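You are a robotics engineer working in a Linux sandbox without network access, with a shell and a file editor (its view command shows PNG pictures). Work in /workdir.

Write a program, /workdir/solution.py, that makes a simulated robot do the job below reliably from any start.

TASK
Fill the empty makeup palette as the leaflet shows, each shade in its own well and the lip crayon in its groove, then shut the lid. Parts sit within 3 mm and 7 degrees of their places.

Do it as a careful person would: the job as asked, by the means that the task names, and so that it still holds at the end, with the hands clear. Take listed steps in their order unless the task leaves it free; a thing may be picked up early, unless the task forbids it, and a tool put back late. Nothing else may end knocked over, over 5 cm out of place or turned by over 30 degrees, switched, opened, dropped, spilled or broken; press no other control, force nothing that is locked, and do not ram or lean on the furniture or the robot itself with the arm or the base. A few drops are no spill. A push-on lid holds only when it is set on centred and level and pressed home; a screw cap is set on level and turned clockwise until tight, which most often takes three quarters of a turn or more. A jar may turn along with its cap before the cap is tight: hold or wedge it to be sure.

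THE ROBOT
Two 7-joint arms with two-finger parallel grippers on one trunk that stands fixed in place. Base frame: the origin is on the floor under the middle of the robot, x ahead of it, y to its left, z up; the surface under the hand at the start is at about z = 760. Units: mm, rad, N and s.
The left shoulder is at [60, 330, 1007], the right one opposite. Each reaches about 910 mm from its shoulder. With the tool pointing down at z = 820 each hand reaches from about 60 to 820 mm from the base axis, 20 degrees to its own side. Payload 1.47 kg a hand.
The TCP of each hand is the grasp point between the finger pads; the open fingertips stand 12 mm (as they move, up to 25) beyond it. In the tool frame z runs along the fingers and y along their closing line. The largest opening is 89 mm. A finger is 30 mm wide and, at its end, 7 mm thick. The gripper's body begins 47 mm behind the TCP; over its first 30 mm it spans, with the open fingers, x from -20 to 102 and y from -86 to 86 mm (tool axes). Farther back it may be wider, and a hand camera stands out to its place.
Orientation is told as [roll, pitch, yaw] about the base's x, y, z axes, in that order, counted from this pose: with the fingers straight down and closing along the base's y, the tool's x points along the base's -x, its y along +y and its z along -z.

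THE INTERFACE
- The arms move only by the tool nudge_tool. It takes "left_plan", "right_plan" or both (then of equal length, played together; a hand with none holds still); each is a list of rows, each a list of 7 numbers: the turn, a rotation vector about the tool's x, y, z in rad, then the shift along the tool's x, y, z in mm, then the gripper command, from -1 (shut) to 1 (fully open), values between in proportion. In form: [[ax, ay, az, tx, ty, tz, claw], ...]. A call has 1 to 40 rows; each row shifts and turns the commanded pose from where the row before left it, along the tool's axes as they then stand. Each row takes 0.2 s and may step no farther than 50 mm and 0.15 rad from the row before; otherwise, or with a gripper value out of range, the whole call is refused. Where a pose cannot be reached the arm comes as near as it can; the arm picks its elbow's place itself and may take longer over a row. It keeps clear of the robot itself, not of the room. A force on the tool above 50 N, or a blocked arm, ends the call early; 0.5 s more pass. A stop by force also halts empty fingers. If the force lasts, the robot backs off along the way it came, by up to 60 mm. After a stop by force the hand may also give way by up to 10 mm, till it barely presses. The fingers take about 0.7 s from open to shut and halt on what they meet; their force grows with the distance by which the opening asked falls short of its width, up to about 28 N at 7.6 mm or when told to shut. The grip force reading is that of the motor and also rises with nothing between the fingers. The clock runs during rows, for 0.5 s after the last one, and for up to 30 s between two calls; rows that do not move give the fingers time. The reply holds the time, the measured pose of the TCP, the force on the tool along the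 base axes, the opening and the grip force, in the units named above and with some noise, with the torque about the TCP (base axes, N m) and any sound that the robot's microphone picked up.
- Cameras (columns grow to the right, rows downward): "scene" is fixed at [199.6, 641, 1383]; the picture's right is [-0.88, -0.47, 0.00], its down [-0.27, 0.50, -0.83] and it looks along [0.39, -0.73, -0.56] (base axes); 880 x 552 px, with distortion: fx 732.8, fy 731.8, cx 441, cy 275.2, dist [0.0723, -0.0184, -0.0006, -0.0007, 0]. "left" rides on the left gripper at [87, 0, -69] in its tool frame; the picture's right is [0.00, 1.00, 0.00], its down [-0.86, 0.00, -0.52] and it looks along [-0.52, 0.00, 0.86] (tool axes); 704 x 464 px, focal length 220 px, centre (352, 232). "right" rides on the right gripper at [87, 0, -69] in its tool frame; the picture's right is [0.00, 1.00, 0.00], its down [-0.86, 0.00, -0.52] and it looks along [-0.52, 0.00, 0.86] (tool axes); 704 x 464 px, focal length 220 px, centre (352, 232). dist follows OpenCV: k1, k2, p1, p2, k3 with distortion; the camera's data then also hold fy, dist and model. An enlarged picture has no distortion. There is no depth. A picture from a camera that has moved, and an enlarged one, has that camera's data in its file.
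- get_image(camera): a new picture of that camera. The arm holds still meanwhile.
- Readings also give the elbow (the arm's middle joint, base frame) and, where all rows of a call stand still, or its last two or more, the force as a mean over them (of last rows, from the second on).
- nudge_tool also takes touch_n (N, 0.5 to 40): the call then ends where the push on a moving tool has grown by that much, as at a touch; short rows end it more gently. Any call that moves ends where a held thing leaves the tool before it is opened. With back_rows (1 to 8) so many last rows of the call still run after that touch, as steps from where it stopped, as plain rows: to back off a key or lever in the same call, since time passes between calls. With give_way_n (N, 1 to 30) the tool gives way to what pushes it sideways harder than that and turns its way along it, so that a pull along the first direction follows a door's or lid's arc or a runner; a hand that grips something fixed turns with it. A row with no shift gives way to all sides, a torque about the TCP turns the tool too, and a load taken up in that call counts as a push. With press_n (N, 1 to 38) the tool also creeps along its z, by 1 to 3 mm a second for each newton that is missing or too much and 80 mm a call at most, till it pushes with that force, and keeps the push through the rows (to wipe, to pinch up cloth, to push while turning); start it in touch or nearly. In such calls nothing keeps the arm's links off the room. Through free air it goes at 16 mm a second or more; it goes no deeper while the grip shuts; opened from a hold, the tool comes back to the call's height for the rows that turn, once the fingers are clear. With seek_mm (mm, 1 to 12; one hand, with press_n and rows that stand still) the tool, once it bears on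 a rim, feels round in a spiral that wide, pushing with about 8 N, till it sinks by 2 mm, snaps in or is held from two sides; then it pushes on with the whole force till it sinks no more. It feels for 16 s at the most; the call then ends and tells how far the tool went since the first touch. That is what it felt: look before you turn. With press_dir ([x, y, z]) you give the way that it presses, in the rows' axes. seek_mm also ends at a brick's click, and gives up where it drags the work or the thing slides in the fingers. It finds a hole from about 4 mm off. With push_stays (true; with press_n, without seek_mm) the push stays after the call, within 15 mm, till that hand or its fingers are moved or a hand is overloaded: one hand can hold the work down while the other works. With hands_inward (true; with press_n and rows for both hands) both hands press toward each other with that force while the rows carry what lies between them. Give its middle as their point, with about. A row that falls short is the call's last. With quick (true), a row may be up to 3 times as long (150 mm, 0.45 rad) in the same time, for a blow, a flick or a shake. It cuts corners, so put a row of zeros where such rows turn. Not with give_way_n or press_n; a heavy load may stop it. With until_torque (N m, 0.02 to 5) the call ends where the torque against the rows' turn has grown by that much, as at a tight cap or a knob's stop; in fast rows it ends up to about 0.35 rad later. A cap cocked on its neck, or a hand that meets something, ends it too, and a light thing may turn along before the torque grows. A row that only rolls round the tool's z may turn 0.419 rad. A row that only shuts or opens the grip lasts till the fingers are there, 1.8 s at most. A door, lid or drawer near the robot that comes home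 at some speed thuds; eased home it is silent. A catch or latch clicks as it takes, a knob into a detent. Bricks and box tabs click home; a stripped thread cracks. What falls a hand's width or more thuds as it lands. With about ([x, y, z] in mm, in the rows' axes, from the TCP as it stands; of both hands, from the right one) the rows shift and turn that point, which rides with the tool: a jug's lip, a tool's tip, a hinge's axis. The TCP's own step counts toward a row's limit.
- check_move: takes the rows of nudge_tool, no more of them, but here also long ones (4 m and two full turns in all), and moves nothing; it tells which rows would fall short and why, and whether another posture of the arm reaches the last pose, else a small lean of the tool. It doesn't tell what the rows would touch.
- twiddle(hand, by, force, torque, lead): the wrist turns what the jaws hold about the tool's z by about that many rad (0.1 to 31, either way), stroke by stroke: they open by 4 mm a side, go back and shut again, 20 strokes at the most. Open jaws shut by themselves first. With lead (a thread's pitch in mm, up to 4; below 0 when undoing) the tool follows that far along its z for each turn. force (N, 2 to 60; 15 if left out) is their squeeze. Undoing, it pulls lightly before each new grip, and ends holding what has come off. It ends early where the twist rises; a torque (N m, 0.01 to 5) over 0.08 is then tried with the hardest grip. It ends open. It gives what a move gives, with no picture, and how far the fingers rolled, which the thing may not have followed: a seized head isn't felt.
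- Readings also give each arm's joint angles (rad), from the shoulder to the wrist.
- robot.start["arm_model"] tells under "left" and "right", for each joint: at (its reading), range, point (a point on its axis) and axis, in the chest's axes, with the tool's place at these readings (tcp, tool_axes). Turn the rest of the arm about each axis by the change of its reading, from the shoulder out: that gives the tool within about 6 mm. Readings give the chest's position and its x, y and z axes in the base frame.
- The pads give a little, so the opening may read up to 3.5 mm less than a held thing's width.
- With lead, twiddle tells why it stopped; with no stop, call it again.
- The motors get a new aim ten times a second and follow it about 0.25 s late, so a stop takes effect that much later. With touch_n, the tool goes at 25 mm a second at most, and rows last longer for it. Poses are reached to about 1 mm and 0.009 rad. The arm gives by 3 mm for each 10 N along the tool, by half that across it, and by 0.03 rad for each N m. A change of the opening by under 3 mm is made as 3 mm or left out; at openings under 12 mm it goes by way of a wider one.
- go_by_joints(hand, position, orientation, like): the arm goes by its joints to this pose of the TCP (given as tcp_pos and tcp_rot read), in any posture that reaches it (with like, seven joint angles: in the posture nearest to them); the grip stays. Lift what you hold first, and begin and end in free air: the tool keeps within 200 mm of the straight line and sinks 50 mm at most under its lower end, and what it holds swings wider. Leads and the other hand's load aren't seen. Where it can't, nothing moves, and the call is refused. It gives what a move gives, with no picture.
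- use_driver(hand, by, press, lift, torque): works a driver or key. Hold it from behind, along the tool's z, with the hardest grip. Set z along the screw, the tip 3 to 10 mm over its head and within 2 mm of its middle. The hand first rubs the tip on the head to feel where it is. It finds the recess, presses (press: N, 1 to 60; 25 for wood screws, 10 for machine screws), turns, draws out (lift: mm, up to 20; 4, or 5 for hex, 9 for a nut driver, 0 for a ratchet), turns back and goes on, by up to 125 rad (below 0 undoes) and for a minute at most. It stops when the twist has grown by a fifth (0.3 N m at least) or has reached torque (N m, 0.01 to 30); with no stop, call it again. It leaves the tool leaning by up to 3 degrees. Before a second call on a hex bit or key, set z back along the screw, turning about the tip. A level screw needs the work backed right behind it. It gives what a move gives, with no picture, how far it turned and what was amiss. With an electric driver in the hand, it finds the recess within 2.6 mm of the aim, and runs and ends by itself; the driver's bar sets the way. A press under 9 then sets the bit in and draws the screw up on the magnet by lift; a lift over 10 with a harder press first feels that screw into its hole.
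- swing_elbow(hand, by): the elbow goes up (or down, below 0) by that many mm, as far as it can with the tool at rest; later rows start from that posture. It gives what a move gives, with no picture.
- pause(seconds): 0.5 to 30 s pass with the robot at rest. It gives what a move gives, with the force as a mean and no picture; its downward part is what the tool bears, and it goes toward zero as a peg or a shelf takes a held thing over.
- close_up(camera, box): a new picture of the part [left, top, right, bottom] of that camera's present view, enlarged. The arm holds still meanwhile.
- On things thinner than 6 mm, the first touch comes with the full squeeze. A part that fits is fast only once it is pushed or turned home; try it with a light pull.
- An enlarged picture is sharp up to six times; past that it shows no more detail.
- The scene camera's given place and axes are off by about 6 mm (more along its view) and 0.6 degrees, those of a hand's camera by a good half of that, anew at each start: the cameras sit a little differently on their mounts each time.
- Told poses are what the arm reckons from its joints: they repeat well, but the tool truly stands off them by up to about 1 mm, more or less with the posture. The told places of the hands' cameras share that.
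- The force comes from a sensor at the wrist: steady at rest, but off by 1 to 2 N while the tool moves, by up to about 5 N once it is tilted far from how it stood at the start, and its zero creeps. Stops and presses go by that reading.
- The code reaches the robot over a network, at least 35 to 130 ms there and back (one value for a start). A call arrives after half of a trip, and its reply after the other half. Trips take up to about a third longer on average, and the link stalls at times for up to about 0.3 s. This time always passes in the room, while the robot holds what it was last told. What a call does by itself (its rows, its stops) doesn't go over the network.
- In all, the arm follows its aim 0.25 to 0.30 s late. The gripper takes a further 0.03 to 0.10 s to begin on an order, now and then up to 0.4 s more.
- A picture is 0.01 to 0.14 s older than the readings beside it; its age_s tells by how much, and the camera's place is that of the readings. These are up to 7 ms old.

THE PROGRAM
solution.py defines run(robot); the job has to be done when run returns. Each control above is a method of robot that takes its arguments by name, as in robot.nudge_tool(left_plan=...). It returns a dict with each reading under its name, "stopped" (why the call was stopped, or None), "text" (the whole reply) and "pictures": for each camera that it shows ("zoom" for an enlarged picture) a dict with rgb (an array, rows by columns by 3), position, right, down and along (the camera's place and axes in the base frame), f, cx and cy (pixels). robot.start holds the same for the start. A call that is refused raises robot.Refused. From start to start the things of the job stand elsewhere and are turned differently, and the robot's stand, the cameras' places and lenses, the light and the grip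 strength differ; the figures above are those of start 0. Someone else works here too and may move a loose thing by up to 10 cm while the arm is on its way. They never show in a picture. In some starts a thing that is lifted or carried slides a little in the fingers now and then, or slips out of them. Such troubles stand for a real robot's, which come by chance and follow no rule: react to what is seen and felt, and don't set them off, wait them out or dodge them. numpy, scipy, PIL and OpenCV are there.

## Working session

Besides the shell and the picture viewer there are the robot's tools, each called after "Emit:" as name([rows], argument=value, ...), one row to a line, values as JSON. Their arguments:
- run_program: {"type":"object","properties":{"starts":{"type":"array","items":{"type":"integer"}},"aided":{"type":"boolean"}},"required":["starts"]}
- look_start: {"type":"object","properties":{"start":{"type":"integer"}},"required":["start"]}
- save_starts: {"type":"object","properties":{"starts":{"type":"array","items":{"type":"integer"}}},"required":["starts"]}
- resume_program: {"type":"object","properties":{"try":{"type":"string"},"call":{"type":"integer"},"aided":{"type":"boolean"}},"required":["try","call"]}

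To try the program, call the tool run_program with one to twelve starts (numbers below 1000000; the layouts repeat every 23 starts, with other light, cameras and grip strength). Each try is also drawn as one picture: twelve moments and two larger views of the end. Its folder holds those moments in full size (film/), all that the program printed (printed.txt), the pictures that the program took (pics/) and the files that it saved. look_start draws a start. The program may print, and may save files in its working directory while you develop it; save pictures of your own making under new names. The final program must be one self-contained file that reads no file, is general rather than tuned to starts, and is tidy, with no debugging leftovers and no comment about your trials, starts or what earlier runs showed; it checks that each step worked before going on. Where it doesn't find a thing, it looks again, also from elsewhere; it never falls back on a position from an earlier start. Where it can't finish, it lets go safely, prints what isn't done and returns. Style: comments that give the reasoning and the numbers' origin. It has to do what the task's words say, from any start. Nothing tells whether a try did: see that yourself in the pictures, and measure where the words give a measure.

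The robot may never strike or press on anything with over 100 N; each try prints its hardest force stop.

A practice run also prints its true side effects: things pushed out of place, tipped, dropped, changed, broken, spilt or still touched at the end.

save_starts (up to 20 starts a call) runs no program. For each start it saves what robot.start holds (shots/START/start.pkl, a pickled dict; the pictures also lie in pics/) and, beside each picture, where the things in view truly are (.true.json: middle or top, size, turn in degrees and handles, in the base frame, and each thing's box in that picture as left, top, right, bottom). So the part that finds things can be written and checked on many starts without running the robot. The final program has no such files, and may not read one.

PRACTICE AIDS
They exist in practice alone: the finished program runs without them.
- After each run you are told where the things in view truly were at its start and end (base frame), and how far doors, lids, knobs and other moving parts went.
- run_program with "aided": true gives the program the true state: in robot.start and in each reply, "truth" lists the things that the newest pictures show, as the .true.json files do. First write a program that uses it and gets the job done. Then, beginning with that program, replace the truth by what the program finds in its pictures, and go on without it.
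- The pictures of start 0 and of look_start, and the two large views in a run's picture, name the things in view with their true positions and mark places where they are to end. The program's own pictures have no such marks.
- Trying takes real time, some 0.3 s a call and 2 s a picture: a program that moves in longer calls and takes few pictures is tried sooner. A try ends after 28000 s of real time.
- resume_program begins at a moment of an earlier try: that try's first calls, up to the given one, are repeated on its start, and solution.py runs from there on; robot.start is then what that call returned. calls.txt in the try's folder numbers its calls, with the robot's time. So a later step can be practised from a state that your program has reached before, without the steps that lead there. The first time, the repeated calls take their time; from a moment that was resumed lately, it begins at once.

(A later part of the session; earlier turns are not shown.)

```bash
cd /workdir && cat src/c_find.py src/d_leaflet.py
```

```text
# ---------------------------------------------------------------------------------------------
# Finding the palette
# ---------------------------------------------------------------------------------------------

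LYING = (20, 20, 0.02, 1e-4, 1e-4, 0.3)     # spread of a pose that can only slide and turn on the board


def best_match(image, draw, angles):
    """Correlate an image with draw(angle) = (template, mask). Gives (score, row, column, angle)."""
    best = (-1.0, 0, 0, 0.0)
    for angle in angles:
        template, mask = draw(angle)
        template = (template - template[mask].mean()) * mask
        mask = mask.astype(np.float32)
        total, power, product = (cv2.filter2D(a, -1, b, borderType=cv2.BORDER_CONSTANT)
                                 for a, b in ((image, mask), (image ** 2, mask), (image, template)))
        # The floor under the variance keeps blank places from scoring.
        variance = np.maximum(power - total ** 2 / mask.sum(), 0) + 0.03 ** 2 * mask.sum()
        score = product / np.sqrt(variance * (template ** 2).sum())
        row, column = np.unravel_index(score.argmax(), score.shape)
        best = max(best, (float(score[row, column]), row, column, angle))
    return best


def turned_grid(radius, step, angle):
    """A square grid of places, as x and y in a frame that is turned by this angle."""
    axis = np.arange(-round(radius / step), round(radius / step) + 1) * step
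    x, y = np.meshgrid(axis, axis, indexing="ij")
    return x * np.cos(angle) + y * np.sin(angle), y * np.cos(angle) - x * np.sin(angle)


def inside_well(well, x, y, margin):
    kind, at_x, at_y = WELLS[well]
    if kind == "round":
        return np.hypot(x - at_x, y - at_y) < HALF[kind][0] + margin
    return (np.abs(x - at_x) < HALF[kind][0] + margin) & (np.abs(y - at_y) < HALF[kind][1] + margin)


def search_case(view, filled=(), angles=np.radians(np.arange(0, 360, 4))):
    """The palette's rough pose: the place that best looks like a dark deck with light wells."""
    step = 3.0
    flat, points = view.flattened(frame((620, 0, DECK - 2)), (330, 420), step)
    grey = flat.mean(-1)
    grey = np.where(np.isnan(grey), np.nanmedian(grey), grey)
    grey = np.clip(grey - cv2.GaussianBlur(grey, (0, 0), 25 / step), -0.4, 0.4)

    def draw(angle):
        x, y = turned_grid(140, step, angle)
        mask = (np.abs(x + 4) < CASE_HALF[0] + 4) & (np.abs(y) < CASE_HALF[1] + 8)
        light = (x < -CASE_HALF[0]) | (np.abs(y) > CASE_HALF[1])
        for well in range(len(WELLS)):
            light |= inside_well(well, x, y, 0)
            if well in filled:
                mask &= ~inside_well(well, x, y, 3)
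        return light.astype(np.float32), mask

    _, row, column, angle = best_match(grey, draw, angles)
    return level(*points[row, column, :2], DECK, angle)


def fit_case(view, rough, filled=(), spread=LYING, reaches=(10, 7, 4, 2, 1.2), hiding=()):
    """The palette's pose from a rough one, or None where too little of its outline is there."""
    hiding = [*hiding, *(Solid.of_part(WELLS[well][0], seat_of(rough, well), -0.3) for well in filled)]
    pose, matches = fit(view, case_outline(filled), rough, spread, reaches, hiding=hiding)
    hits = matches.hits(pose, PLAY + 0.2 if filled else 0.4)
    lengthwise = np.abs(matches.tangents @ EY) > 0.7
    enough = min((hits & lengthwise).sum(), (hits & ~lengthwise).sum()) >= 10
    return pose if enough and hits.sum() > 0.5 * matches.in_view.sum() else None


def lid_angle(view, case):
    """The angle at which the open lid's frame best shows as bars that differ from both their sides, or None."""
    front, side = RAIL - LID_LENGTH, CASE_HALF[1] - RAIL
    rails = [(np.linspace((front, 25 * s, 0), (front, 110 * s, 0), 16), -EX) for s in (-1, 1)]
    rails += [(np.linspace((-120, side * s, 0), (-60, side * s, 0), 10), s * EY) for s in (-1, 1)]
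    sections = np.vstack([line[:, None] + [w * RAIL * out + h * LID_THICKNESS * EZ for w in (0, 1) for h in (0, 1)]
                          for line, out in rails])
    along = np.vstack([np.tile(np.cross(EZ, out), (len(line), 1)) for line, out in rails])

    def score(angle):
        lid = lid_pose(case, angle)
        corners = view.project(apply(lid, sections))
        middle = corners.mean(1)
        normal = unit(view.project(apply(lid, sections.mean(1) + along)) - middle)[:, ::-1] * (1, -1)
        half = np.abs(((corners - middle[:, None]) * normal[:, None]).sum(-1)).max(1, keepdims=True)
        offsets = np.hstack([-half - 2, -np.maximum(half - 1.5, 0), np.maximum(half - 1.5, 0), half + 2])
        colours = sample(view.log, middle[:, None] + offsets[..., None] * normal[:, None])
        steps = np.linalg.norm(colours[:, (0, 3)] - colours[:, (1, 2)], axis=-1).min(1)
        copper = (colours[:, 1:3, 0] - colours[:, 1:3, 1]).mean(1) > 0.1
        return (np.minimum(np.nan_to_num(steps) / 0.3, 1) * (0.5 + 0.5 * copper)).mean()

    best, angle = max((score(angle), angle) for angle in np.arange(LID_FALLS, LID_OPEN + 0.07, 0.004))
    say("  lid seen", np.degrees(angle), best)
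    return min(angle, LID_OPEN) if best > 0.55 else None


def calibrate(sightings, case):
    """(the palette's pose, each camera's mount, the worst misfit in mm) from pictures taken from several places.

    `sightings` maps each hand to its pairs of (told camera pose, palette's pose in that camera's frame).
    The deck is known to be level and at DECK.
    """
    hands = list(sightings)
    corners = np.array([(x, y, 0) for x in (-45, 45) for y in (-90, 90)])
    spread = np.tile([2.5] * 3 + [0.004] * 3, len(hands))   # the mounts' stated scatter, for each axis

    def unpack(numbers):
        mounts = {hand: moved(np.eye(4), numbers[3 + 6 * i:9 + 6 * i]) for i, hand in enumerate(hands)}
        return case @ level(numbers[0], numbers[1], 0, numbers[2]), mounts

    def errors(numbers):    # in mm, which is about how truly the arm knows its pose
        pose, mounts = unpack(numbers)
        return np.concatenate([(apply(told @ mounts[hand] @ seen, corners) - apply(pose, corners)).ravel()
                               for hand in hands for told, seen in sightings[hand]] + [numbers[3:] / spread])

    best = least_squares(errors, np.zeros(3 + 6 * len(hands)), loss="soft_l1", x_scale="jac")
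    return (*unpack(best.x), np.abs(best.fun[:-len(spread)]).max())


# ---------------------------------------------------------------------------------------------
# Finding the parts
# ---------------------------------------------------------------------------------------------

BURNT = 225     # the cameras' white may lie as low as this


class Part:
    """A pan or the crayon where it was last seen. `quality` is 3 where all of its outline showed."""

    def __init__(self, kind, pose, colour, quality):
        self.kind, self.pose, self.quality, self.colours = kind, pose, quality, [colour]

    def absorb(self, seen):
        """Take in a new sighting of the same part."""
        self.pose = seen.pose
        self.colours += seen.colours

    @property
    def tumbled(self):
        return self.kind != "crayon" and tilt_of(self.pose) > 0.8

    @property
    def burnt(self):
        """Whether it was seen only where sunlight burns its colour out."""
        return np.max(self.colours, axis=1).min() > BURNT

    @property
    def shade(self):
        return np.median([shade(colour) for colour in self.colours if self.burnt or max(colour) <= BURNT], axis=0)

    def may_be(self, other):
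        return self.burnt or other.burnt or np.linalg.norm(self.shade - other.shade) < 0.5


ANYHOW = (20, 20, 8, 0.3, 0.3, 2.0)     # spread of a loose part's pose: it may lean on the board's edge
WELL_SEEN = 2.3     # wrong fits reach a quality of about 2
SILHOUETTE_SEEN = 0.56      # pans score 0.6 to 0.9, empty wells and shadows about 0.5 at most


def trace_line(view, top):
    """Pixels of the first thin line met on rays from the middle of `top`, with their angles and radii."""
    angles = np.arange(72) * np.pi / 36
    radii = np.arange(3.0, 26.0, 0.2)
    out = np.c_[np.cos(angles), np.sin(angles), np.zeros(len(angles))]
    rays, beside = out[:, None] * radii[:, None], np.cross(EZ, out)[:, None]
    pixels = view.project(apply(top, rays))
    colours = np.mean([sample(view.log, view.project(apply(top, rays + t * beside))) for t in (-0.5, 0, 0.5)], axis=0)
    span = int(np.ceil(max(1.0, 2.2 / view.scale(top[:3, 3])) / 0.2))
    response = np.nan_to_num(strength(THIN_LINE, colours[:, :-2 * span], colours[:, span:-span], colours[:, 2 * span:]))
    response = cv2.GaussianBlur(response, (5, 1), 0)
    grain = np.percentile(response[:, :15], 95)     # the rays' first 3 mm are plain
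    floor = np.maximum(max(FAINTEST[THIN_LINE], 1.7 * grain), 0.25 * response.max(1, keepdims=True))
    peak = (response > floor) & (response >= cv2.dilate(response, np.ones((1, 7), np.uint8)))
    met = np.flatnonzero(peak.any(1))
    first = peak.argmax(1)[met] + span
    return pixels[met, first], angles[met], radii[first]


def fit_pan(view, kind, start, prior, spread, reaches, hiding):
    """The pan whose outline lies within reach of that of `start`, as a Part, or None."""
    pose, matches = fit(view, OUTLINES[kind], start, spread, reaches, prior, hiding)
    line, edge = matches.share(pose, THIN_LINE), matches.share(pose, STEP)
    if line < 0.6 or edge < 0.3:
        return None
    patch = np.stack(np.meshgrid(*[np.linspace(-9, 9, 10)] * 2, [LINE_Z]), -1)[:, :, 0]
    colour = np.nanmedian(sample(view.rgb, view.project(apply(pose, patch))), axis=(0, 1))
    return Part(kind, pose, colour, 2 * line + edge)


def traced_pans(view, rough, kinds=("square", "round"), spread=ANYHOW, hiding=()):
    """The fits of each kind to a pan whose top covers the middle of the top of `rough`."""
    to_top = frame(LINE_Z * EZ)
    pixels, _, _ = trace_line(view, rough @ to_top)
    if len(pixels) < 30:
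        return
    # Tracing again from the line's own middle spreads the points evenly round it.
    middle = np.percentile(view.on_plane(pixels, rough @ to_top), (12, 88), axis=0).mean(0)
    centred = rough @ frame((*middle, 0))
    pixels, angles, radii = trace_line(view, centred @ to_top)
    if len(pixels) < 30:
        return
    bulge = np.clip(radii - np.median(radii), -3, 3) @ np.exp(4j * angles)
    for kind in kinds:
        def errors(pose):
            at = view.on_plane(pixels, pose @ to_top)
            return (np.abs(at).max(1) if kind == "square" else np.linalg.norm(at, axis=1)) - LINE[kind]

        # A square's corners are where the traced line bulges.
        yaw = wrap(np.angle(bulge) / 4 + np.pi / 4, np.pi / 2) if kind == "square" and spread[5] > 0.5 else 0
        prior, pose = rough @ level(0, 0, 0, yaw), centred @ level(0, 0, 0, yaw)
        free = (*spread[:5], spread[5] if kind == "square" else 1e-3)
        for noise in (1.5, 0.5):
            pose = solve(errors, pose, prior, free, noise)
        if (np.abs(errors(pose)) < 0.7).sum() >= 30:
            yield fit_pan(view, kind, pose, prior, free, (1.2, 0.8, 0.6), hiding)


def best_seen(fits):
    """The best of some fits, or None. A later one has to be clearly better than an earlier one."""
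    best = None
    for seen in filter(None, fits):
        if seen.quality > (best.quality + 0.1 if best else WELL_SEEN):
            best = seen
    return best


def plain_patches(view, middle, half):
    """(place, radius, colour) of each patch in a rectangle of the table that could be a face of a pan."""
    step = 0.5
    flat, points = view.flattened(frame((*middle, BOARD + 13)), np.add(half, 24), step)
    outside = np.isnan(flat).any(-1)
    smooth = cv2.GaussianBlur(np.nan_to_num(flat), (0, 0), 1.0)
    slope = np.sqrt(sum((cv2.Sobel(smooth, -1, *order) ** 2).sum(-1) for order in ((1, 0), (0, 1))))
    edges = (slope > 4 * np.median(slope[~outside])) if not outside.all() else outside
    _, labels, stats, _ = cv2.connectedComponentsWithStats(edges.astype(np.uint8))
    edges = (stats[:, cv2.CC_STAT_AREA] > 25)[labels] & edges | outside
    room = cv2.distanceTransform((~edges).astype(np.uint8), cv2.DIST_L2, 5) * step
    peaks = (room >= cv2.dilate(room, np.ones((25, 25), np.uint8))) & (room > 4) & (room < 19)
    patches = []
    for place, radius, log in sorted(zip(points[peaks], room[peaks], smooth[peaks]), key=lambda peak: -peak[1]):
        if (np.abs(place[:2] - middle) <= half).all() and all(np.linalg.norm(place - p[0]) >= 8 for p in patches):
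            patches.append((place, radius, np.exp(log) - 24))
    return patches


def search_pans(view, patches):
    """The pans that lie face up at these patches. Inside its line, a top has room for a circle of 7 mm radius."""
    pans = []
    for place in (place for place, radius, _ in patches if radius > 7):
        pan = best_seen(traced_pans(view, frame(place - HALF["square"][2] * EZ)))
        if pan and pan.quality > 2.5 and all(gap(pan.pose, other.pose) > 15 for other in pans):
            pans.append(pan)
    return pans


def pan_edges(kind):
    """Points on all edges of a pan, and the normals of the two faces that meet at each."""
    half = np.subtract(HALF[kind], 0.4)     # what the rounding takes off
    rim, out = ring(kind, half, 16, 0.7)
    up = np.tile(EZ, (len(rim), 1))
    corners = np.array(list(itertools.product((-1, 1), (-1, 1), (-0.5, 0.5))))
    upright = {"square": (corners * half, corners * EX, corners * EY),
               "round": (rim, out @ turn(np.pi / 16 * EZ), out @ turn(-np.pi / 16 * EZ))}[kind]
    return [np.vstack(rows) for rows in zip((rim + half[2] * EZ, out, up), (rim - half[2] * EZ, out, -up), upright)]


def fit_tumbled(views, kind, place, colour):
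    """(score, pose) of a pan of this colour that lies any way up near a place, by its silhouette in several views.

    Each point of the silhouette scores up to 1: half for a step across it, half for the colour ending there.
    The best of many random poses climb in ever smaller steps.
    """
    points, face_a, face_b = pan_edges(kind)
    images = []
    for view in views:
        off = view.log - np.log(colour + 25)
        brighter = off.mean(-1)     # light and shade change this more than the tint
        unlike = np.square((off - brighter[..., None]) / 0.3).sum(-1) + np.square(brighter / 0.5)
        images.append(np.dstack([view.log, np.exp(-unlike)]).astype(np.float32))

    def scores(axes, middles, span):
        total = 0
        for view, image in zip(views, images):
            sight = (view.eye - middles)[:, None] @ axes - points
            a, b = ((sight * face).sum(-1, keepdims=True) for face in (face_a, face_b))
            across = span * unit(np.abs(b) * face_a + np.abs(a) * face_b)
            inner, outer = (sample(image, view.project(at @ axes.transpose(0, 2, 1) + middles[:, None]))
                            for at in (points - across, points + across))
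            change, bounding = np.nan_to_num(inner - outer), (a * b)[..., 0] < 0
            step = np.minimum(np.linalg.norm(change[..., :3], axis=-1) / 0.3, 1)
            total += ((step + change[..., 3]) / 2 * bounding).sum(1) / bounding.sum(1) / len(views)
        return total

    random = np.random.default_rng(0)
    axes, middles = Rotation.random(4000, random).as_matrix(), place + random.uniform(-16, 16, (4000, 3))
    best = np.argsort(-scores(axes, middles, 5))[:40]
    for size in np.geomspace(4, 0.2, 24):
        changes = random.normal(0, size / 1.5, (800, 6)) * (np.arange(800) % 20 > 0)[:, None]
        axes = Rotation.from_rotvec(changes[:, 3:] / 12).as_matrix() @ axes[best.repeat(20)]
        middles = middles[best.repeat(20)] + changes[:, :3]
        score = scores(axes, middles, 0.4 + size)
        best = score.reshape(40, 20).argmax(1) + np.arange(0, 800, 20)
    return score.max(), frame(middles[score.argmax()], axes[score.argmax()])


def fit_crayon(view, rough, spread=(10, 20, 4, 0.1, 1e-3, 0.3), hiding=()):
    """The crayon as a Part, or None."""
    # Its tilt is weakly seen, so that is set free only once the rest fits.
    pose, _ = fit(view, crayon_outline, rough, (*spread[:3], 0.01, *spread[4:]), (7, 5, 3), hiding=hiding)
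    pose, matches = fit(view, crayon_outline, pose, spread, (3, 2, 1.2, 0.8, 0.6), rough, hiding)
    hits = matches.hits(pose)
    along = np.abs(matches.points[:, 1])
    band, end = np.isclose(along, BAND), along > HALF["crayon"][1] - 2
    # A highlight may run along the crayon, so the reddest of several lines counts.
    body = np.stack(np.meshgrid(np.linspace(-40, 40, 17), (-4, 0, 4), 0), -1)[:, :, 0, (1, 0, 2)]
    red = np.nan_to_num(redness(sample(view.log, view.project(apply(pose, body))))).max(0) > 0.35
    # The band needn't show: between the fingers it lies in deep shade. One end is enough.
    quality = 1.5 * (hits[~band & ~end].mean() + min(hits[end].sum() / 10, 1))
    return Part("crayon", pose, (1, 1, 1), quality) if red.mean() > 0.5 else None   # its shade doesn't matter


def rough_crayon(view, middle, half):
    """The pose of a red bar with no red round it near a rectangle of the table, or None."""
    step = 1.5
    flat, points = view.flattened(frame((*middle, BOARD + 7)), np.add(half, 60), step)
    red = np.clip(np.nan_to_num(redness(flat)) - 0.25, 0, 0.4).astype(np.float32)
    radius, half_length, _ = HALF["crayon"]

    def draw(angle):
        x, y = turned_grid(60, step, angle)
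        bar = (np.abs(x) < radius) & (np.abs(y) < half_length)
        return bar.astype(np.float32), (np.abs(x) < radius + 9) & (np.abs(y) < half_length + 9)

    score, row, column, angle = best_match(red, draw, np.radians(np.arange(0, 180, 3)))
    return level(*points[row, column], angle) if score > 0.65 else None


def fit_part(view, kind, rough, spread=ANYHOW, hiding=()):
    """The part of this kind near a rough pose, or None. It is first looked for just there, and at that tilt."""
    free = np.array(spread, float)
    free[{"crayon": 4, "round": 5, "square": []}[kind]] = 1e-3      # a turn about its own axis can't be seen
    firm = np.minimum(free, (20, 20, 1.0, 0.01, 0.01, 0.1))
    if kind == "crayon":
        return best_seen(fit_crayon(view, rough, loose, hiding) for loose in (firm, np.minimum(free, 6 * firm)))
    start, _ = fit(view, OUTLINES[kind], rough, firm, (3, 2), hiding=hiding)
    return best_seen([fit_pan(view, kind, start, rough, free, (1.2, 0.8, 0.6), hiding),
                      fit_pan(view, kind, rough, rough, free, (5, 4, 3, 2, 1.2, 0.8, 0.6), hiding),
                      *traced_pans(view, rough, (kind,), spread, hiding)])


def bare_board(view, case):
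    """Places round the palette, and how far each is from anything but plain board."""
    step = 2.0
    flat, points = view.flattened(frame((case[0, 3] - 80, case[1, 3], BOARD)), (150, 290), step)
    # Shadows change the brightness but hardly the tint; pegs, parts and the board's rim make sharp steps.
    tint = np.exp(flat) - 24
    tint /= tint.mean(-1, keepdims=True)
    from_case = Solid(case, (-64, -116, -14), (64, 116, 0)).distances(points.reshape(-1, 3)).reshape(points.shape[:2])
    board = np.nanmedian(tint[(from_case > 15) & (from_case < 40)], axis=0)
    sharp = np.linalg.norm(flat - cv2.GaussianBlur(flat, (0, 0), 2.0), axis=-1)
    plain = (np.linalg.norm(tint - board, axis=-1) < 0.22) & (sharp < 0.1) & (from_case > 0)
    plain[[0, -1]] = plain[:, [0, -1]] = False
    return points, cv2.distanceTransform(plain.astype(np.uint8), cv2.DIST_L2, 5) * step


# ---------------------------------------------------------------------------------------------
# Reading the leaflet
# ---------------------------------------------------------------------------------------------

LEANING = frame(axes=turn((LEAFLET_LEAN - np.pi / 2) * EY))     # the leaflet's frame in an upright one


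def drawing_outline(_eye):
    """In the upright frame: a fit that keeps the leaflet's foot level tells its yaw far better than a free one."""
    edge, out = ring("square", np.multiply(CASE_HALF, DRAWING_SCALE), 72, 0.9)
    return [(apply(LEANING, edge), apply(LEANING, np.cross(EZ, out)), apply(LEANING, out), RISE)]


def search_drawing(view, case):
    """The rough place of the drawing "from above": an upright dark deck with coloured wells, on light paper."""
    step = 1.0

    def draw(angle):
        x, y = np.divide(turned_grid(56, step, angle), DRAWING_SCALE)
        wells = np.any([inside_well(well, x, y, -1) for well in range(len(WELLS))], axis=0)
        paper = (np.abs(x) > CASE_HALF[0]) | (np.abs(y) > CASE_HALF[1])
        mask = (np.abs(x) < CASE_HALF[0] + 22) & (np.abs(y) < CASE_HALF[1] + 6)
        return (paper + 0.6 * wells).astype(np.float32), mask

    found = []
    for behind in range(100, 220, 20):
        plane = level(case[0, 3] + behind, case[1, 3], DRAWING_Z) @ LEANING
        flat, points = view.flattened(plane, (90, 260), step)
        bright = flat.max(-1)
        bright = np.where(np.isnan(bright), np.nanmedian(bright), bright)
        score, row, column, _ = best_match(bright, draw, np.radians((-4, 0, 4)))
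        found.append((score, behind, points[row, column]))
    return max(found)[2]


def read_drawing(view, place):
    """(share of the outline that fits, the leaflet's pose, each pan's colour), or None where a well isn't seen."""
    upright, matches = fit(view, drawing_outline, frame(place), (30, 20, 20, 1e-3, 0.02, 0.1), (4, 3, 2, 1, 0.6))
    share, pose = matches.share(upright, RISE), upright @ LEANING
    patch = np.stack(np.meshgrid(*[np.linspace(-8, 8, 7)] * 2, [0]), -1)[:, :, 0]

    def seen(x, y):
        return sample(view.rgb, view.project(apply(pose, (patch + (x, y, 0)) * DRAWING_SCALE))).reshape(-1, 3)

    wells = np.array([seen(x, y) for _, x, y in WELLS[:10]])
    # A well is of one colour unless the lid's frame crosses it.
    if share < 0.7 or not np.log(wells + 25).std(1).max() < 0.1:
        return None
    # The bare paper above and below the drawing tells the colour of the light.
    paper = np.nanmedian(np.vstack([seen(x, y) for x in (-95, 95) for y in (-80, -40, 40, 80)]), axis=0)
    return share, pose, np.median(wells, axis=1) / paper


def shade(colour):
    """A colour as a point in the plane. Hue counts most: sunlight changes brightness and bleaches."""
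    red, green, blue = np.asarray(colour, float) / max(colour)
    point = np.array([red - (green + blue) / 2, (green - blue) * np.sqrt(0.75)])
    return point / (np.linalg.norm(point) + 0.15)
```

```bash
cd /workdir && cat src/e_plan.py src/f_arm.py
```

```text
# ---------------------------------------------------------------------------------------------
# What the arms can reach, and what the hands would touch
# ---------------------------------------------------------------------------------------------

SIDE = {"left": 1, "right": -1}
SHOULDER = {hand: np.array([60.0, 330.0 * side, 1007.0]) for hand, side in SIDE.items()}
DOWN = np.diag([-1.0, 1.0, -1.0])   # the tool's axes at roll = pitch = yaw = 0
WIDEST = 89.0
# From the arm's model: the wrist lies 247 mm up the tool's axis and 76 mm off it, and at most 649 mm
# from the shoulder. The last joint's stops leave out 5 degrees of yaw on each side of the arm's bearing.
WRIST_UP, WRIST_OFF = 247.0, 76.0
STRETCH = (230.0, 640.0)
YAW_GAP = 0.17


def poses_of(stances):
    """Tool poses from stances. A stance is x, y, z, yaw, and the lean as a level rotation vector."""
    stances = np.atleast_2d(stances)
    leans = Rotation.from_rotvec(np.c_[stances[:, 4:], np.zeros(len(stances))])
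    poses = np.tile(np.eye(4), (len(stances), 1, 1))
    poses[:, :3, :3] = (leans * Rotation.from_rotvec(np.outer(stances[:, 3], EZ))).as_matrix() @ DOWN
    poses[:, :3, 3] = stances[:, :3]
    return poses


def middle_yaw(hand, places):
    """The yaw that puts the last joint in the middle of its range."""
    out = places[..., :2] - SHOULDER[hand][:2]
    return np.arctan2(out[..., 1], out[..., 0]) + SIDE[hand] * np.pi


def crossing(hand, place):
    """How far a place lies over on the other hand's side."""
    return max(-place[1] * SIDE[hand], 0)


def stance_of(hand, pose, last_joint=0.0):
    """The stance of a pose, with the yaw counted so that the last joint is nearest to that angle."""
    up = -pose[:3, 2]
    lean = unit(np.cross(EZ, up)) * np.arccos(np.clip(up[2], -1, 1))
    yaw = yaw_of(turn(-lean) @ pose[:3, :3] @ DOWN)
    middle = middle_yaw(hand, pose[:3, 3]) + SIDE[hand] * last_joint
    return np.r_[pose[:3, 3], middle + wrap(yaw - middle), lean[:2]]


def between(a, b, step, angle):
    """Evenly spaced stances from a to b, no more than `step` mm and `angle` rad apart."""
    count = max(np.linalg.norm((b - a)[:3]) / step, np.linalg.norm((b - a)[3:]) / angle)
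    return np.linspace(a, b, max(int(np.ceil(count)), 1) + 1)


def strain(hand, stances):
    """For each stance: 0 where the arm is at ease, up to about 5 near its limits, infinite beyond them."""
    stances = np.atleast_2d(stances)
    axes = poses_of(stances)[:, :3, 2]
    out = stances[:, :3] - WRIST_UP * axes - SHOULDER[hand]
    along = (out * axes).sum(1)
    stretch = np.hypot(along, np.linalg.norm(out - along[:, None] * axes, axis=1) - WRIST_OFF)
    yaw_left = np.pi - YAW_GAP - np.abs(stances[:, 3] - middle_yaw(hand, stances))
    cost = (np.maximum(stretch - STRETCH[1] + 28, 0) / 12) ** 2 + np.maximum(0.15 - yaw_left, 0) * 10
    return np.where((stretch > STRETCH[0]) & (stretch < STRETCH[1]) & (yaw_left > 0), cost, np.inf)


def fingertip(width):
    """How far the fingertips stand beyond the TCP. They swing on 55 mm links: 12 mm open, 25 mm near shut."""
    return np.sqrt(55 ** 2 - (width / 2 - 9.0) ** 2) - 30.0


def box_points(low, high, spacing):
    """Points all over the surface of a box."""
    axes = [np.linspace(a, b, int(np.ceil((b - a) / spacing)) + 1) for a, b in zip(low, high)]
    points = np.stack(np.meshgrid(*axes), -1).reshape(-1, 3)
    return points[(np.isclose(points, low) | np.isclose(points, high)).any(1)]


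@functools.lru_cache(None)
def hand_points(width):
    """The hand's surface in the tool frame, from the task's figures and from pictures of the other hand."""
    inner, tip = width / 2, fingertip(width)
    links = np.linspace((0, inner + 18, -15), (0, 56 + width / 3, -45), 5)
    links = np.vstack([links, np.linspace(links[-1], (0, 53, -85), 4)])
    finger = np.vstack([box_points((-15.5, inner, tip - 10), (15.5, inner + 7, tip), 5.5),
                        box_points((-16, inner, -25), (16, inner + 13, tip - 10), 11),
                        links + 10 * EX, links - 10 * EX])
    return np.vstack([finger, finger * (1, -1, 1),
                      box_points((-28, -53, -85), (28, 53, -47), 19),       # body
                      box_points((-38, -53, -200), (38, 53, -85), 20),
                      box_points((74, -15, -100), (111, 15, -66), 19),      # camera and its strut
                      box_points((38, -8, -125), (74, 8, -85), 20),
                      box_points((-57, -25, -120), (-33, 25, -82), 19)])    # the housing opposite


@functools.lru_cache(None)
def part_points(kind):
    points = box_points(np.negative(HALF[kind]), HALF[kind], 7)
    if kind != "square":
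        across = [0, 1] if kind == "round" else [0, 2]
        points[:, across] *= np.minimum(1, HALF[kind][0] / np.maximum(np.hypot(*points.T[across]), 1))[:, None]
    return points


class Solid:
    """A box or an upright cylinder, grown by a margin."""

    def __init__(self, pose, low, high, margin=0.0, cylinder=False):
        self.pose = pose @ frame(np.add(low, high) / 2)
        self.half, self.margin, self.cylinder = np.subtract(high, low) / 2, margin, cylinder

    @classmethod
    def of_part(cls, kind, pose, margin):
        return cls(pose, np.negative(HALF[kind]), HALF[kind], margin, kind == "round")

    def distances(self, points):
        local = np.abs((points - self.pose[:3, 3]) @ self.pose[:3, :3])
        if self.cylinder:
            local[:, 0], local[:, 1] = np.hypot(local[:, 0], local[:, 1]), 0
        out = local - self.half
        return np.linalg.norm(np.maximum(out, 0), axis=1) + np.minimum(out.max(1), 0) - self.margin


def in_sight(points, eye, solids):
    """Which points no solid hides. Only the first 90 mm toward the eye are looked at."""
    rays = points[:, None] + unit(eye - points)[:, None] * np.arange(2, 90, 3.0)[:, None]
    seen = np.ones(len(points), bool)
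    for solid in solids:
        seen &= solid.distances(rays.reshape(-1, 3)).reshape(rays.shape[:2]).min(1) > 0
    return seen


AMPLE = 8.0     # room beyond this isn't measured


def room_round(stances, points, solids):
    """For each stance, the least distance between any solid and points that ride with the tool."""
    poses = poses_of(stances)
    cloud = (points @ poses[:, :3, :3].transpose(0, 2, 1) + poses[:, None, :3, 3]).reshape(-1, 3)
    least = np.full(len(cloud), AMPLE)
    for solid in solids:
        extent = np.abs(solid.pose[:3, :3]) @ solid.half + solid.margin + AMPLE
        near = np.flatnonzero(cloud[:, 2] < solid.pose[2, 3] + extent[2])
        near = near[(np.abs(cloud[near] - solid.pose[:3, 3]) < extent).all(1)]
        least[near] = np.minimum(least[near], solid.distances(cloud[near]))
    return least.reshape(len(poses), -1).min(1)


def find_route(hand, start, goal, points, solids):
    """The stances to pass through on a clear way to the goal, or None.

    Places over and round both ends are joined into a graph, and only the legs of its shortest way are
    checked. Ways that keep low and back from the table's front edge are preferred, so that a part that
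    slips doesn't fall far.
    """
    # Either end may lie within the solids' margins. Near that end the way may do so too, but no deeper.
    leeway = np.minimum(room_round([start, goal], points, solids), 0) - 0.1

    def clear(a, b):
        stances = between(a, b, 6, 0.05)
        near = np.linalg.norm(stances[:, None, :3] - [start[:3], goal[:3]], axis=-1) < 40
        in_reach = np.isfinite(strain(hand, stances[len(stances) // 2:] if a is start else stances)).all()
        return in_reach and (room_round(stances, points, solids) >= (near * leeway).min(1)).all()

    if clear(start, goal):
        return [goal]
    vias = [end + np.r_[-back * poses_of(end)[0, :3, 2], 0, 0, 0] for end in (start, goal) for back in (40, 90, 150)]
    for share, z in itertools.product((0, 0.5, 1), (0, 880, 965)):
        base = start + share * (goal - start)
        base[2] = max(base[2], z)
        for x, y in ((60, 0), (-130, 0), *itertools.product((0, -60), (0, -90, 90)), (0, -210), (0, 210)):
            vias += [np.r_[base[:3] + (x, y, 0), start[3:] + turned * (goal - start)[3:]] for turned in (0, 1)]
    vias = np.unique(np.array(vias), axis=0)
    vias = vias[np.isfinite(strain(hand, vias)) & (room_round(vias, points, solids) > 3)]
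    nodes = [start, goal, *vias]
    table = np.array(nodes)
    lengths = np.linalg.norm((table[:, None] - table) * (1, 1, 3, 40, 40, 40), axis=-1) + 40
    lengths += 6 * np.maximum(min(start[0], goal[0]) - table[:, 0], 0)
    checked = set()
    while True:
        _, before = dijkstra(lengths, indices=0, return_predecessors=True)
        if before[1] < 0:
            return None
        way = [1]
        while way[0] != 0:
            way.insert(0, before[way[0]])
        for i, j in zip(way, way[1:]):
            if (i, j) not in checked and not clear(nodes[i], nodes[j]):
                lengths[i, j] = lengths[j, i] = np.inf
                break
            checked.add((i, j))
        else:
            return [nodes[i] for i in way[1:]]


# ---------------------------------------------------------------------------------------------
# Ways to take and to set down a part
# ---------------------------------------------------------------------------------------------

# How far the fingertips reach below a part's top. A seated part stands 8 mm above the deck; the crayon
# has to be held past its middle, so it is let go a little above its seat.
BITE = {"square": 6.5, "round": 6.5, "crayon": 9.5}
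SPARE_OPENINGS = (12.0, 6.0)    # on the way down to a part: where there is room, and in a tight place
RELEASE_OPENING = 5.0   # on letting go: pans in the palette stand only 12 mm apart
TAKE_HOVER = 34.0       # these two carry a part's underside 8 mm or more over the others
SET_HOVER = 22.0
LEANS = (0, -0.12, 0.12, -0.24, 0.24, -0.36, 0.36, -0.5, 0.5)


def breadth(kind):
    return 2 * HALF[kind][0]


def twins(kind, pose):
    """The poses in which a part looks and fits the same."""
    if kind == "crayon":
        across = unit(np.cross(pose[:3, 1], EZ))
        pose = frame(pose[:3, 3], np.column_stack([across, pose[:3, 1], np.cross(across, pose[:3, 1])]))
        return [pose @ level(0, 0, 0, yaw) @ frame(axes=turn(roll * EY))
                for yaw in (0, np.pi) for roll in (0, -0.08, 0.08, -0.16, 0.16, -0.35, 0.35)]
    count = 4 if kind == "square" else 24
    return [pose @ level(0, 0, 0, 2 * np.pi * i / count) for i in range(count)]


def grip_on(kind, lean):
    """The tool's pose in a part's frame, closing along the part's x and leaning about it.

    Leaning outward lengthens the reach. It dips one corner of the fingertips, which then sets the
    depth and is brought toward the part's middle.
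    """
    axes = turn(lean * EX) @ turn(np.pi / 2 * EZ) @ DOWN
    tips = np.array([0, np.clip(35 * lean, -9, 9), HALF[kind][2] - BITE[kind] + 15.5 * abs(np.sin(lean))])
    return frame(tips - fingertip(breadth(kind)) * axes[:, 2], axes)


def deep_grip(kind, lean):
    """A grip at any lean, with the fingertips 2 mm short of the planes of the faces they point at."""
    axes = turn(lean * EX) @ turn(np.pi / 2 * EZ) @ DOWN
    tips = np.sign(axes[:, 2].round(3)) * (np.subtract(HALF[kind], 2) - 15.5 * np.abs(axes[:, 0]))
    return frame(tips - fingertip(breadth(kind)) * axes[:, 2], axes)


def plain_grips(kind):
    """(the least it costs, grip) for each grip on a part that lies face up."""
    return [((lean / 0.25) ** 2, grip_on(kind, lean)) for lean in LEANS]


def turning_grips(kind):
    """The same for a tumbled pan: square to each face, and aslant on each edge.

    Held on an edge, it turns by a quarter as the tool goes from a lean of 35 degrees on the camera's side
    to one of 55 on the other. Both leave 23 mm under the hand's back.
    """
    return [(0, deep_grip(kind, np.radians(90 * face + lean))) for lean in (0, 35) for face in range(4)]


def rolled(kind, pose, quarters):
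    """A pan that lies face up at this pose, after so many quarter turns in place."""
    rise = (HALF[kind][1] - HALF[kind][2]) * (quarters % 2)
    return shifted(pose, rise * EZ) @ frame(axes=turn(quarters * np.pi / 2 * EX))


def above_take(tool):
    return shifted(tool, TAKE_HOVER * tool[:3, 2] / tool[2, 2])


def above_set(tool):
    return shifted(tool, SET_HOVER * EZ)


def approach_cost(hand, tool, hover, width, solids):
    """How awkward it is to come down from `hover` to `tool`; infinite where it can't be done."""
    # Leaning farther, the hand's back would come down among the parts, or the wrist would have to flip.
    outward = tool[:2, 2] @ unit(tool[:2, 3] - SHOULDER[hand][:2])
    if tool[2, 2] > -0.55 or tool[2, 0] < -0.6 or abs(outward) > 0.62:
        return np.inf
    low, high = stance_of(hand, tool), stance_of(hand, hover)
    cost = strain(hand, [low, high]).max()
    if np.isinf(cost) or abs(low[3] - high[3]) > 1:
        return np.inf
    room = room_round(np.linspace(low, high, 4), hand_points(width), solids).min()
    return cost + np.square(low[4:] / 0.25).sum() + max(4 - room, 0) / 2 if room > 0 else np.inf


def lifted_clear(tool, kind, surface):
    """The tool's pose, raised as far as it takes to keep the fingertips off a level surface."""
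    lowest = apply(tool, hand_points(breadth(kind)))[:, 2].min()
    return shifted(tool, max(surface + 0.6 - lowest, 0) * EZ)


def holding(kind, pose, grip):
    """The tool's pose on a part. One that lies wholly or partly in a well is gripped higher up."""
    underside = apply(pose, part_points(kind))[:, 2].min()
    return lifted_clear(pose @ grip, kind, DECK if underside > BOARD + 6 else max(underside, TABLE))


def ways_to_take(hand, kind, pose, grip, opening, solids):
    """(cost, the tool's yaw, twin) of each way to take a part at `pose` with this grip."""
    ways = []
    for twin in twins(kind, pose):
        tool = holding(kind, twin, grip)
        cost = approach_cost(hand, tool, above_take(tool), opening, solids)
        ways.append((cost + 2 * (tool - twin @ grip)[2, 3], stance_of(hand, tool)[3], twin))
    return [way for way in ways if np.isfinite(way[0])]


def ways_to_set(hand, kind, pose, grip, solids):
    """The same for setting a part down, on the board or in a well."""
    ways = []
    for twin in twins(kind, pose):
        tool = holding(kind, twin, grip)
        drop = tool[2, 3] - (twin @ grip)[2, 3]
        if drop < WELL_DEPTH - 1.5:
            cost = approach_cost(hand, tool, above_set(tool), breadth(kind) + RELEASE_OPENING, solids)
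            ways.append((cost + drop / 2, stance_of(hand, tool)[3], twin))
    return [way for way in ways if np.isfinite(way[0])]


Move = collections.namedtuple("Move", "cost hand grip opening source target")
NO_MOVE = Move(np.inf, None, None, None, None, None)


def best_move(kind, source, target, solids, grips=plain_grips):
    """The easiest way for one hand to bring a part from one pose to another."""
    best = NO_MOVE
    for opening, extra in zip(np.add(SPARE_OPENINGS, breadth(kind)), (0, 4)):
        for (least, grip), hand in itertools.product(grips(kind), SIDE):
            if extra + least > best.cost:
                break
            sets = ways_to_set(hand, kind, target, grip, solids)
            takes = ways_to_take(hand, kind, source, grip, opening, solids) if sets else ()
            for take, put in itertools.product(takes, sets):
                cost = extra + take[0] + put[0] + 0.25 * abs(take[1] - put[1])
                if cost < best.cost:
                    best = Move(cost, hand, grip, opening, take[2], put[2])
    return best


def can_take(part, solids):
    grips = turning_grips(part.kind) if part.tumbled else plain_grips(part.kind)
    return any(ways_to_take(hand, part.kind, part.pose, grip, breadth(part.kind) + SPARE_OPENINGS[-1], solids)
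               for (_, grip), hand in itertools.product(grips, SIDE))


# ---------------------------------------------------------------------------------------------
# Ways to move the lid
# ---------------------------------------------------------------------------------------------

def tips_of(axes, depth):
    """The lowest `depth` mm of the shut fingers, from the TCP and along the base's axes."""
    points = hand_points(0) @ axes.T
    return points[points[:, 2] < points[:, 2].min() + depth]


def on_lid(lid, across, axes, closing):
    """The tool's pose in which the shut fingers just bear on the lid, reaching 10 mm below its front edge."""
    length = LID_LENGTH + TAB_LENGTH * (closing and across == 0)    # the tab is flush with the glass
    edge = apply(lid, (-length, across, LID_THICKNESS * closing))
    normal = lid[:3, 2] if closing else -lid[:3, 2]
    tips = tips_of(axes, 10.1)
    anchor = np.r_[tips[:, :2].mean(0), tips[:, 2].min() + 10]
    away = normal * (1, 1, 0)
    return frame(edge - anchor - away * ((tips - anchor) @ normal).min() / (away @ normal), axes)


def easiest_path(case, path_for, solids):
    """(cost, hand, stances) of the easiest path of shut fingers, which path_for(tool axes) gives as poses."""
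    best = (np.inf, None, None)
    place = path_for(DOWN)[0][:3, 3]
    for lean, hand, yaw in itertools.product((0, 0.12, 0.24, 0.36, 0.48, 0.6, 0.72), SIDE, np.arange(8) * np.pi / 4):
        sideways = np.cross(unit((place - SHOULDER[hand]) * (1, 1, 0)), EZ)
        axes = turn(lean * sideways) @ turn((yaw_of(case) + yaw) * EZ) @ DOWN
        stances = np.array([stance_of(hand, pose) for pose in path_for(axes)])
        # The fingers go edge first: their broad sides have a step, under which the lid's edge would catch.
        awkward = 10 * abs(np.sin(yaw)) + (lean / 0.25) ** 2 + abs(stances[0, 3]) / 4 + crossing(hand, place) / 200
        cost = strain(hand, stances).max() + awkward
        if cost < best[0] and np.ptp(stances[:, 3]) < 1 and room_round(stances, hand_points(0), solids).min() > 0:
            best = (cost, hand, stances)
    return best


def lid_path(case, start, end, solids):
    """The same for pushing the lid from one angle to another: in its middle, or near a corner if that is far easier."""
    closing = end < start
    lids = [lid_pose(case, angle) for angle in np.linspace(start, end, int(abs(end - start) / 0.04) + 2)]

    def path_for(across, axes):
        poses = [on_lid(lid, across, axes, closing) for lid in lids]
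        # The run-up is short, as there are only 45 mm between the open lid and the leaflet.
        return [shifted(poses[0], (8 if closing else -12) * case[:3, 0]), *poses]

    paths = {across: easiest_path(case, functools.partial(path_for, across), solids) for across in (0, -85, 85)}
    return paths[min(paths, key=lambda across: paths[across][0] + abs(across) / 30)]


# ---------------------------------------------------------------------------------------------
# An arm
# ---------------------------------------------------------------------------------------------

class Trouble(Exception):
    """A step didn't work out. The job looks again and tries anew."""


class Missing(Trouble):
    """A part wasn't found in a search of the whole table, so trying again at once is of no use."""


class Arm:
    def __init__(self, robot, hand):
        self.robot, self.hand, self.reply = robot, hand, robot.start
        self.aim = self.stance      # the commanded pose, from which a call's rows go on
        self.lag = np.zeros(6)      # how far it lately stayed behind its aim, on average
        self.opening = WIDEST       # as asked
        self.clicked = False
        self.part = None            # what it holds,
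        self.held = None            # that part's pose in the tool's frame,
        self.taken_at = None        # and the tool's pose as it gripped
        self.mount = np.eye(4)
        self.first_view = View(robot.start["pictures"][hand], self.mount)
        self.camera = inverse(self.pose) @ self.first_view.told

    def reading(self, name):
        return self.reply[f"{self.hand}_{name}"]

    @property
    def pose(self):
        return frame(self.reading("tcp_pos"), Rotation.from_euler("xyz", self.reading("tcp_rot")).as_matrix() @ DOWN)

    @property
    def stance(self):
        return stance_of(self.hand, self.pose, self.reading("joint angles")[6])

    @property
    def width(self):
        return self.reading("gripper_width")

    @property
    def splay(self):
        """How far the elbow is swung aside: the third joint reads 0 with the elbow on top."""
        return abs(self.reading("joint angles")[2])

    def play(self, stances, **options):
        """Go through these stances, one a row. Gives why the robot stopped early, or None."""
        for first in range(0, len(stances), 40):
            poses = poses_of([self.aim, *stances[first:first + 40]])
            steps = [inverse(a) @ b for a, b in zip(poses, poses[1:])]
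            claw = 2 * self.opening / WIDEST - 1
            rows = [np.r_[turn_vector(step[:3, :3]), step[:3, 3], claw].tolist() for step in steps]
            self.reply = self.robot.nudge_tool(**{self.hand + "_plan": rows}, **options)
            self.clicked |= any("heard" in line and "click" in line for line in self.reply["text"].splitlines())
            self.aim = np.array(stances[first:first + 40][-1])
            say(*news(self.reply, options))
            if self.reply["stopped"] or "press_n" in options:
                self.aim, self.lag = self.stance, np.zeros(6)
                return self.reply["stopped"]
            self.lag = (self.lag + np.clip(self.aim - self.stance, -1.5, 1.5)) / 2
        return None

    def rest(self):
        return self.play([self.aim] * 3)

    def move(self, goal, step, rest=0, **options):
        """Go straight to a stance in rows of at most `step` mm, and stay there for `rest` rows."""
        stances = between(self.aim, goal, step, np.clip(0.004 * step, 0.02, 0.135))
        return self.play([*stances[1:], *[goal] * rest], **options)

    def creep(self, pose, step, **options):
        """A short move that allows for the half millimetre by which the arm stays behind its aim."""
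        return self.move(stance_of(self.hand, pose, self.reading("joint angles")[6]) + self.lag, step, **options)

    def press(self, force, stir=0.0):
        """Push straight down; with `stir`, while going out to a circle of that radius, round it and back."""
        radii = stir * np.r_[0, 0.5, np.ones(16), 0.5, 0, 0] if stir else np.zeros(3)
        stances = np.tile(self.aim, (len(radii), 1))
        stances[:, :2] += [r * np.array([np.cos(i * np.pi / 8), np.sin(i * np.pi / 8)]) for i, r in enumerate(radii)]
        return self.play(stances, press_n=force, press_dir=(-self.pose[2, :3]).tolist())

    def travel(self, route, step):
        """Follow a route, halting at each corner so that it isn't cut."""
        for goal in route:
            # An arm that sets out with its elbow aside winds its shoulder up against a stop.
            if self.splay > 0.45:
                self.reply = self.robot.swing_elbow(hand=self.hand, by=150)
            stopped = self.move(goal, step, rest=2)
            for _ in range(4):      # after a long move the elbow may still be settling
                if not stopped and np.linalg.norm((self.stance - goal)[:3]) > 2:
                    stopped = self.rest()
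            if stopped:
                raise Trouble(f"the {self.hand} arm was {stopped}")
            off = self.stance - goal
            if np.linalg.norm(off[:3]) > (6 if goal[2] < 950 else 15) or np.linalg.norm(off[3:]) > 0.05:
                say("short", goal, off, self.reading("joint angles"))
                self.aim = self.stance
                raise Trouble(f"the {self.hand} arm fell short")

    def open_to(self, opening):
        if opening != self.opening:
            self.opening = opening
            self.play([self.aim] * 2)

    def grips(self, kind):
        """Whether the shut fingers stand at this part's breadth. The pads give by up to 3.5 mm."""
        return self.opening == 0 and abs(self.width - breadth(kind) + 1) < 3

    def look(self, point, zoom):
        """An enlarged picture round a point."""
        size = np.array(self.first_view.rgb.shape[1::-1])
        local = apply(inverse(self.pose @ self.camera @ self.mount), point)
        middle = local[:2] / max(local[2], 1) * self.first_view.f + self.first_view.centre
        half = size / zoom / 2
        middle = np.clip(middle, half, size - half)
        box = np.r_[middle - half, middle + half].round().astype(int).tolist()
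        return View(self.robot.close_up(camera=self.hand, box=box)["pictures"]["zoom"], self.mount)

    def fingers(self):
        """The fingers as solids, for what they hide."""
        inner, tip = self.width / 2, fingertip(self.width)
        return [Solid(self.pose, (-16, low, -45), (16, low + 14, tip), 1.5) for low in (inner, -inner - 14)]
```

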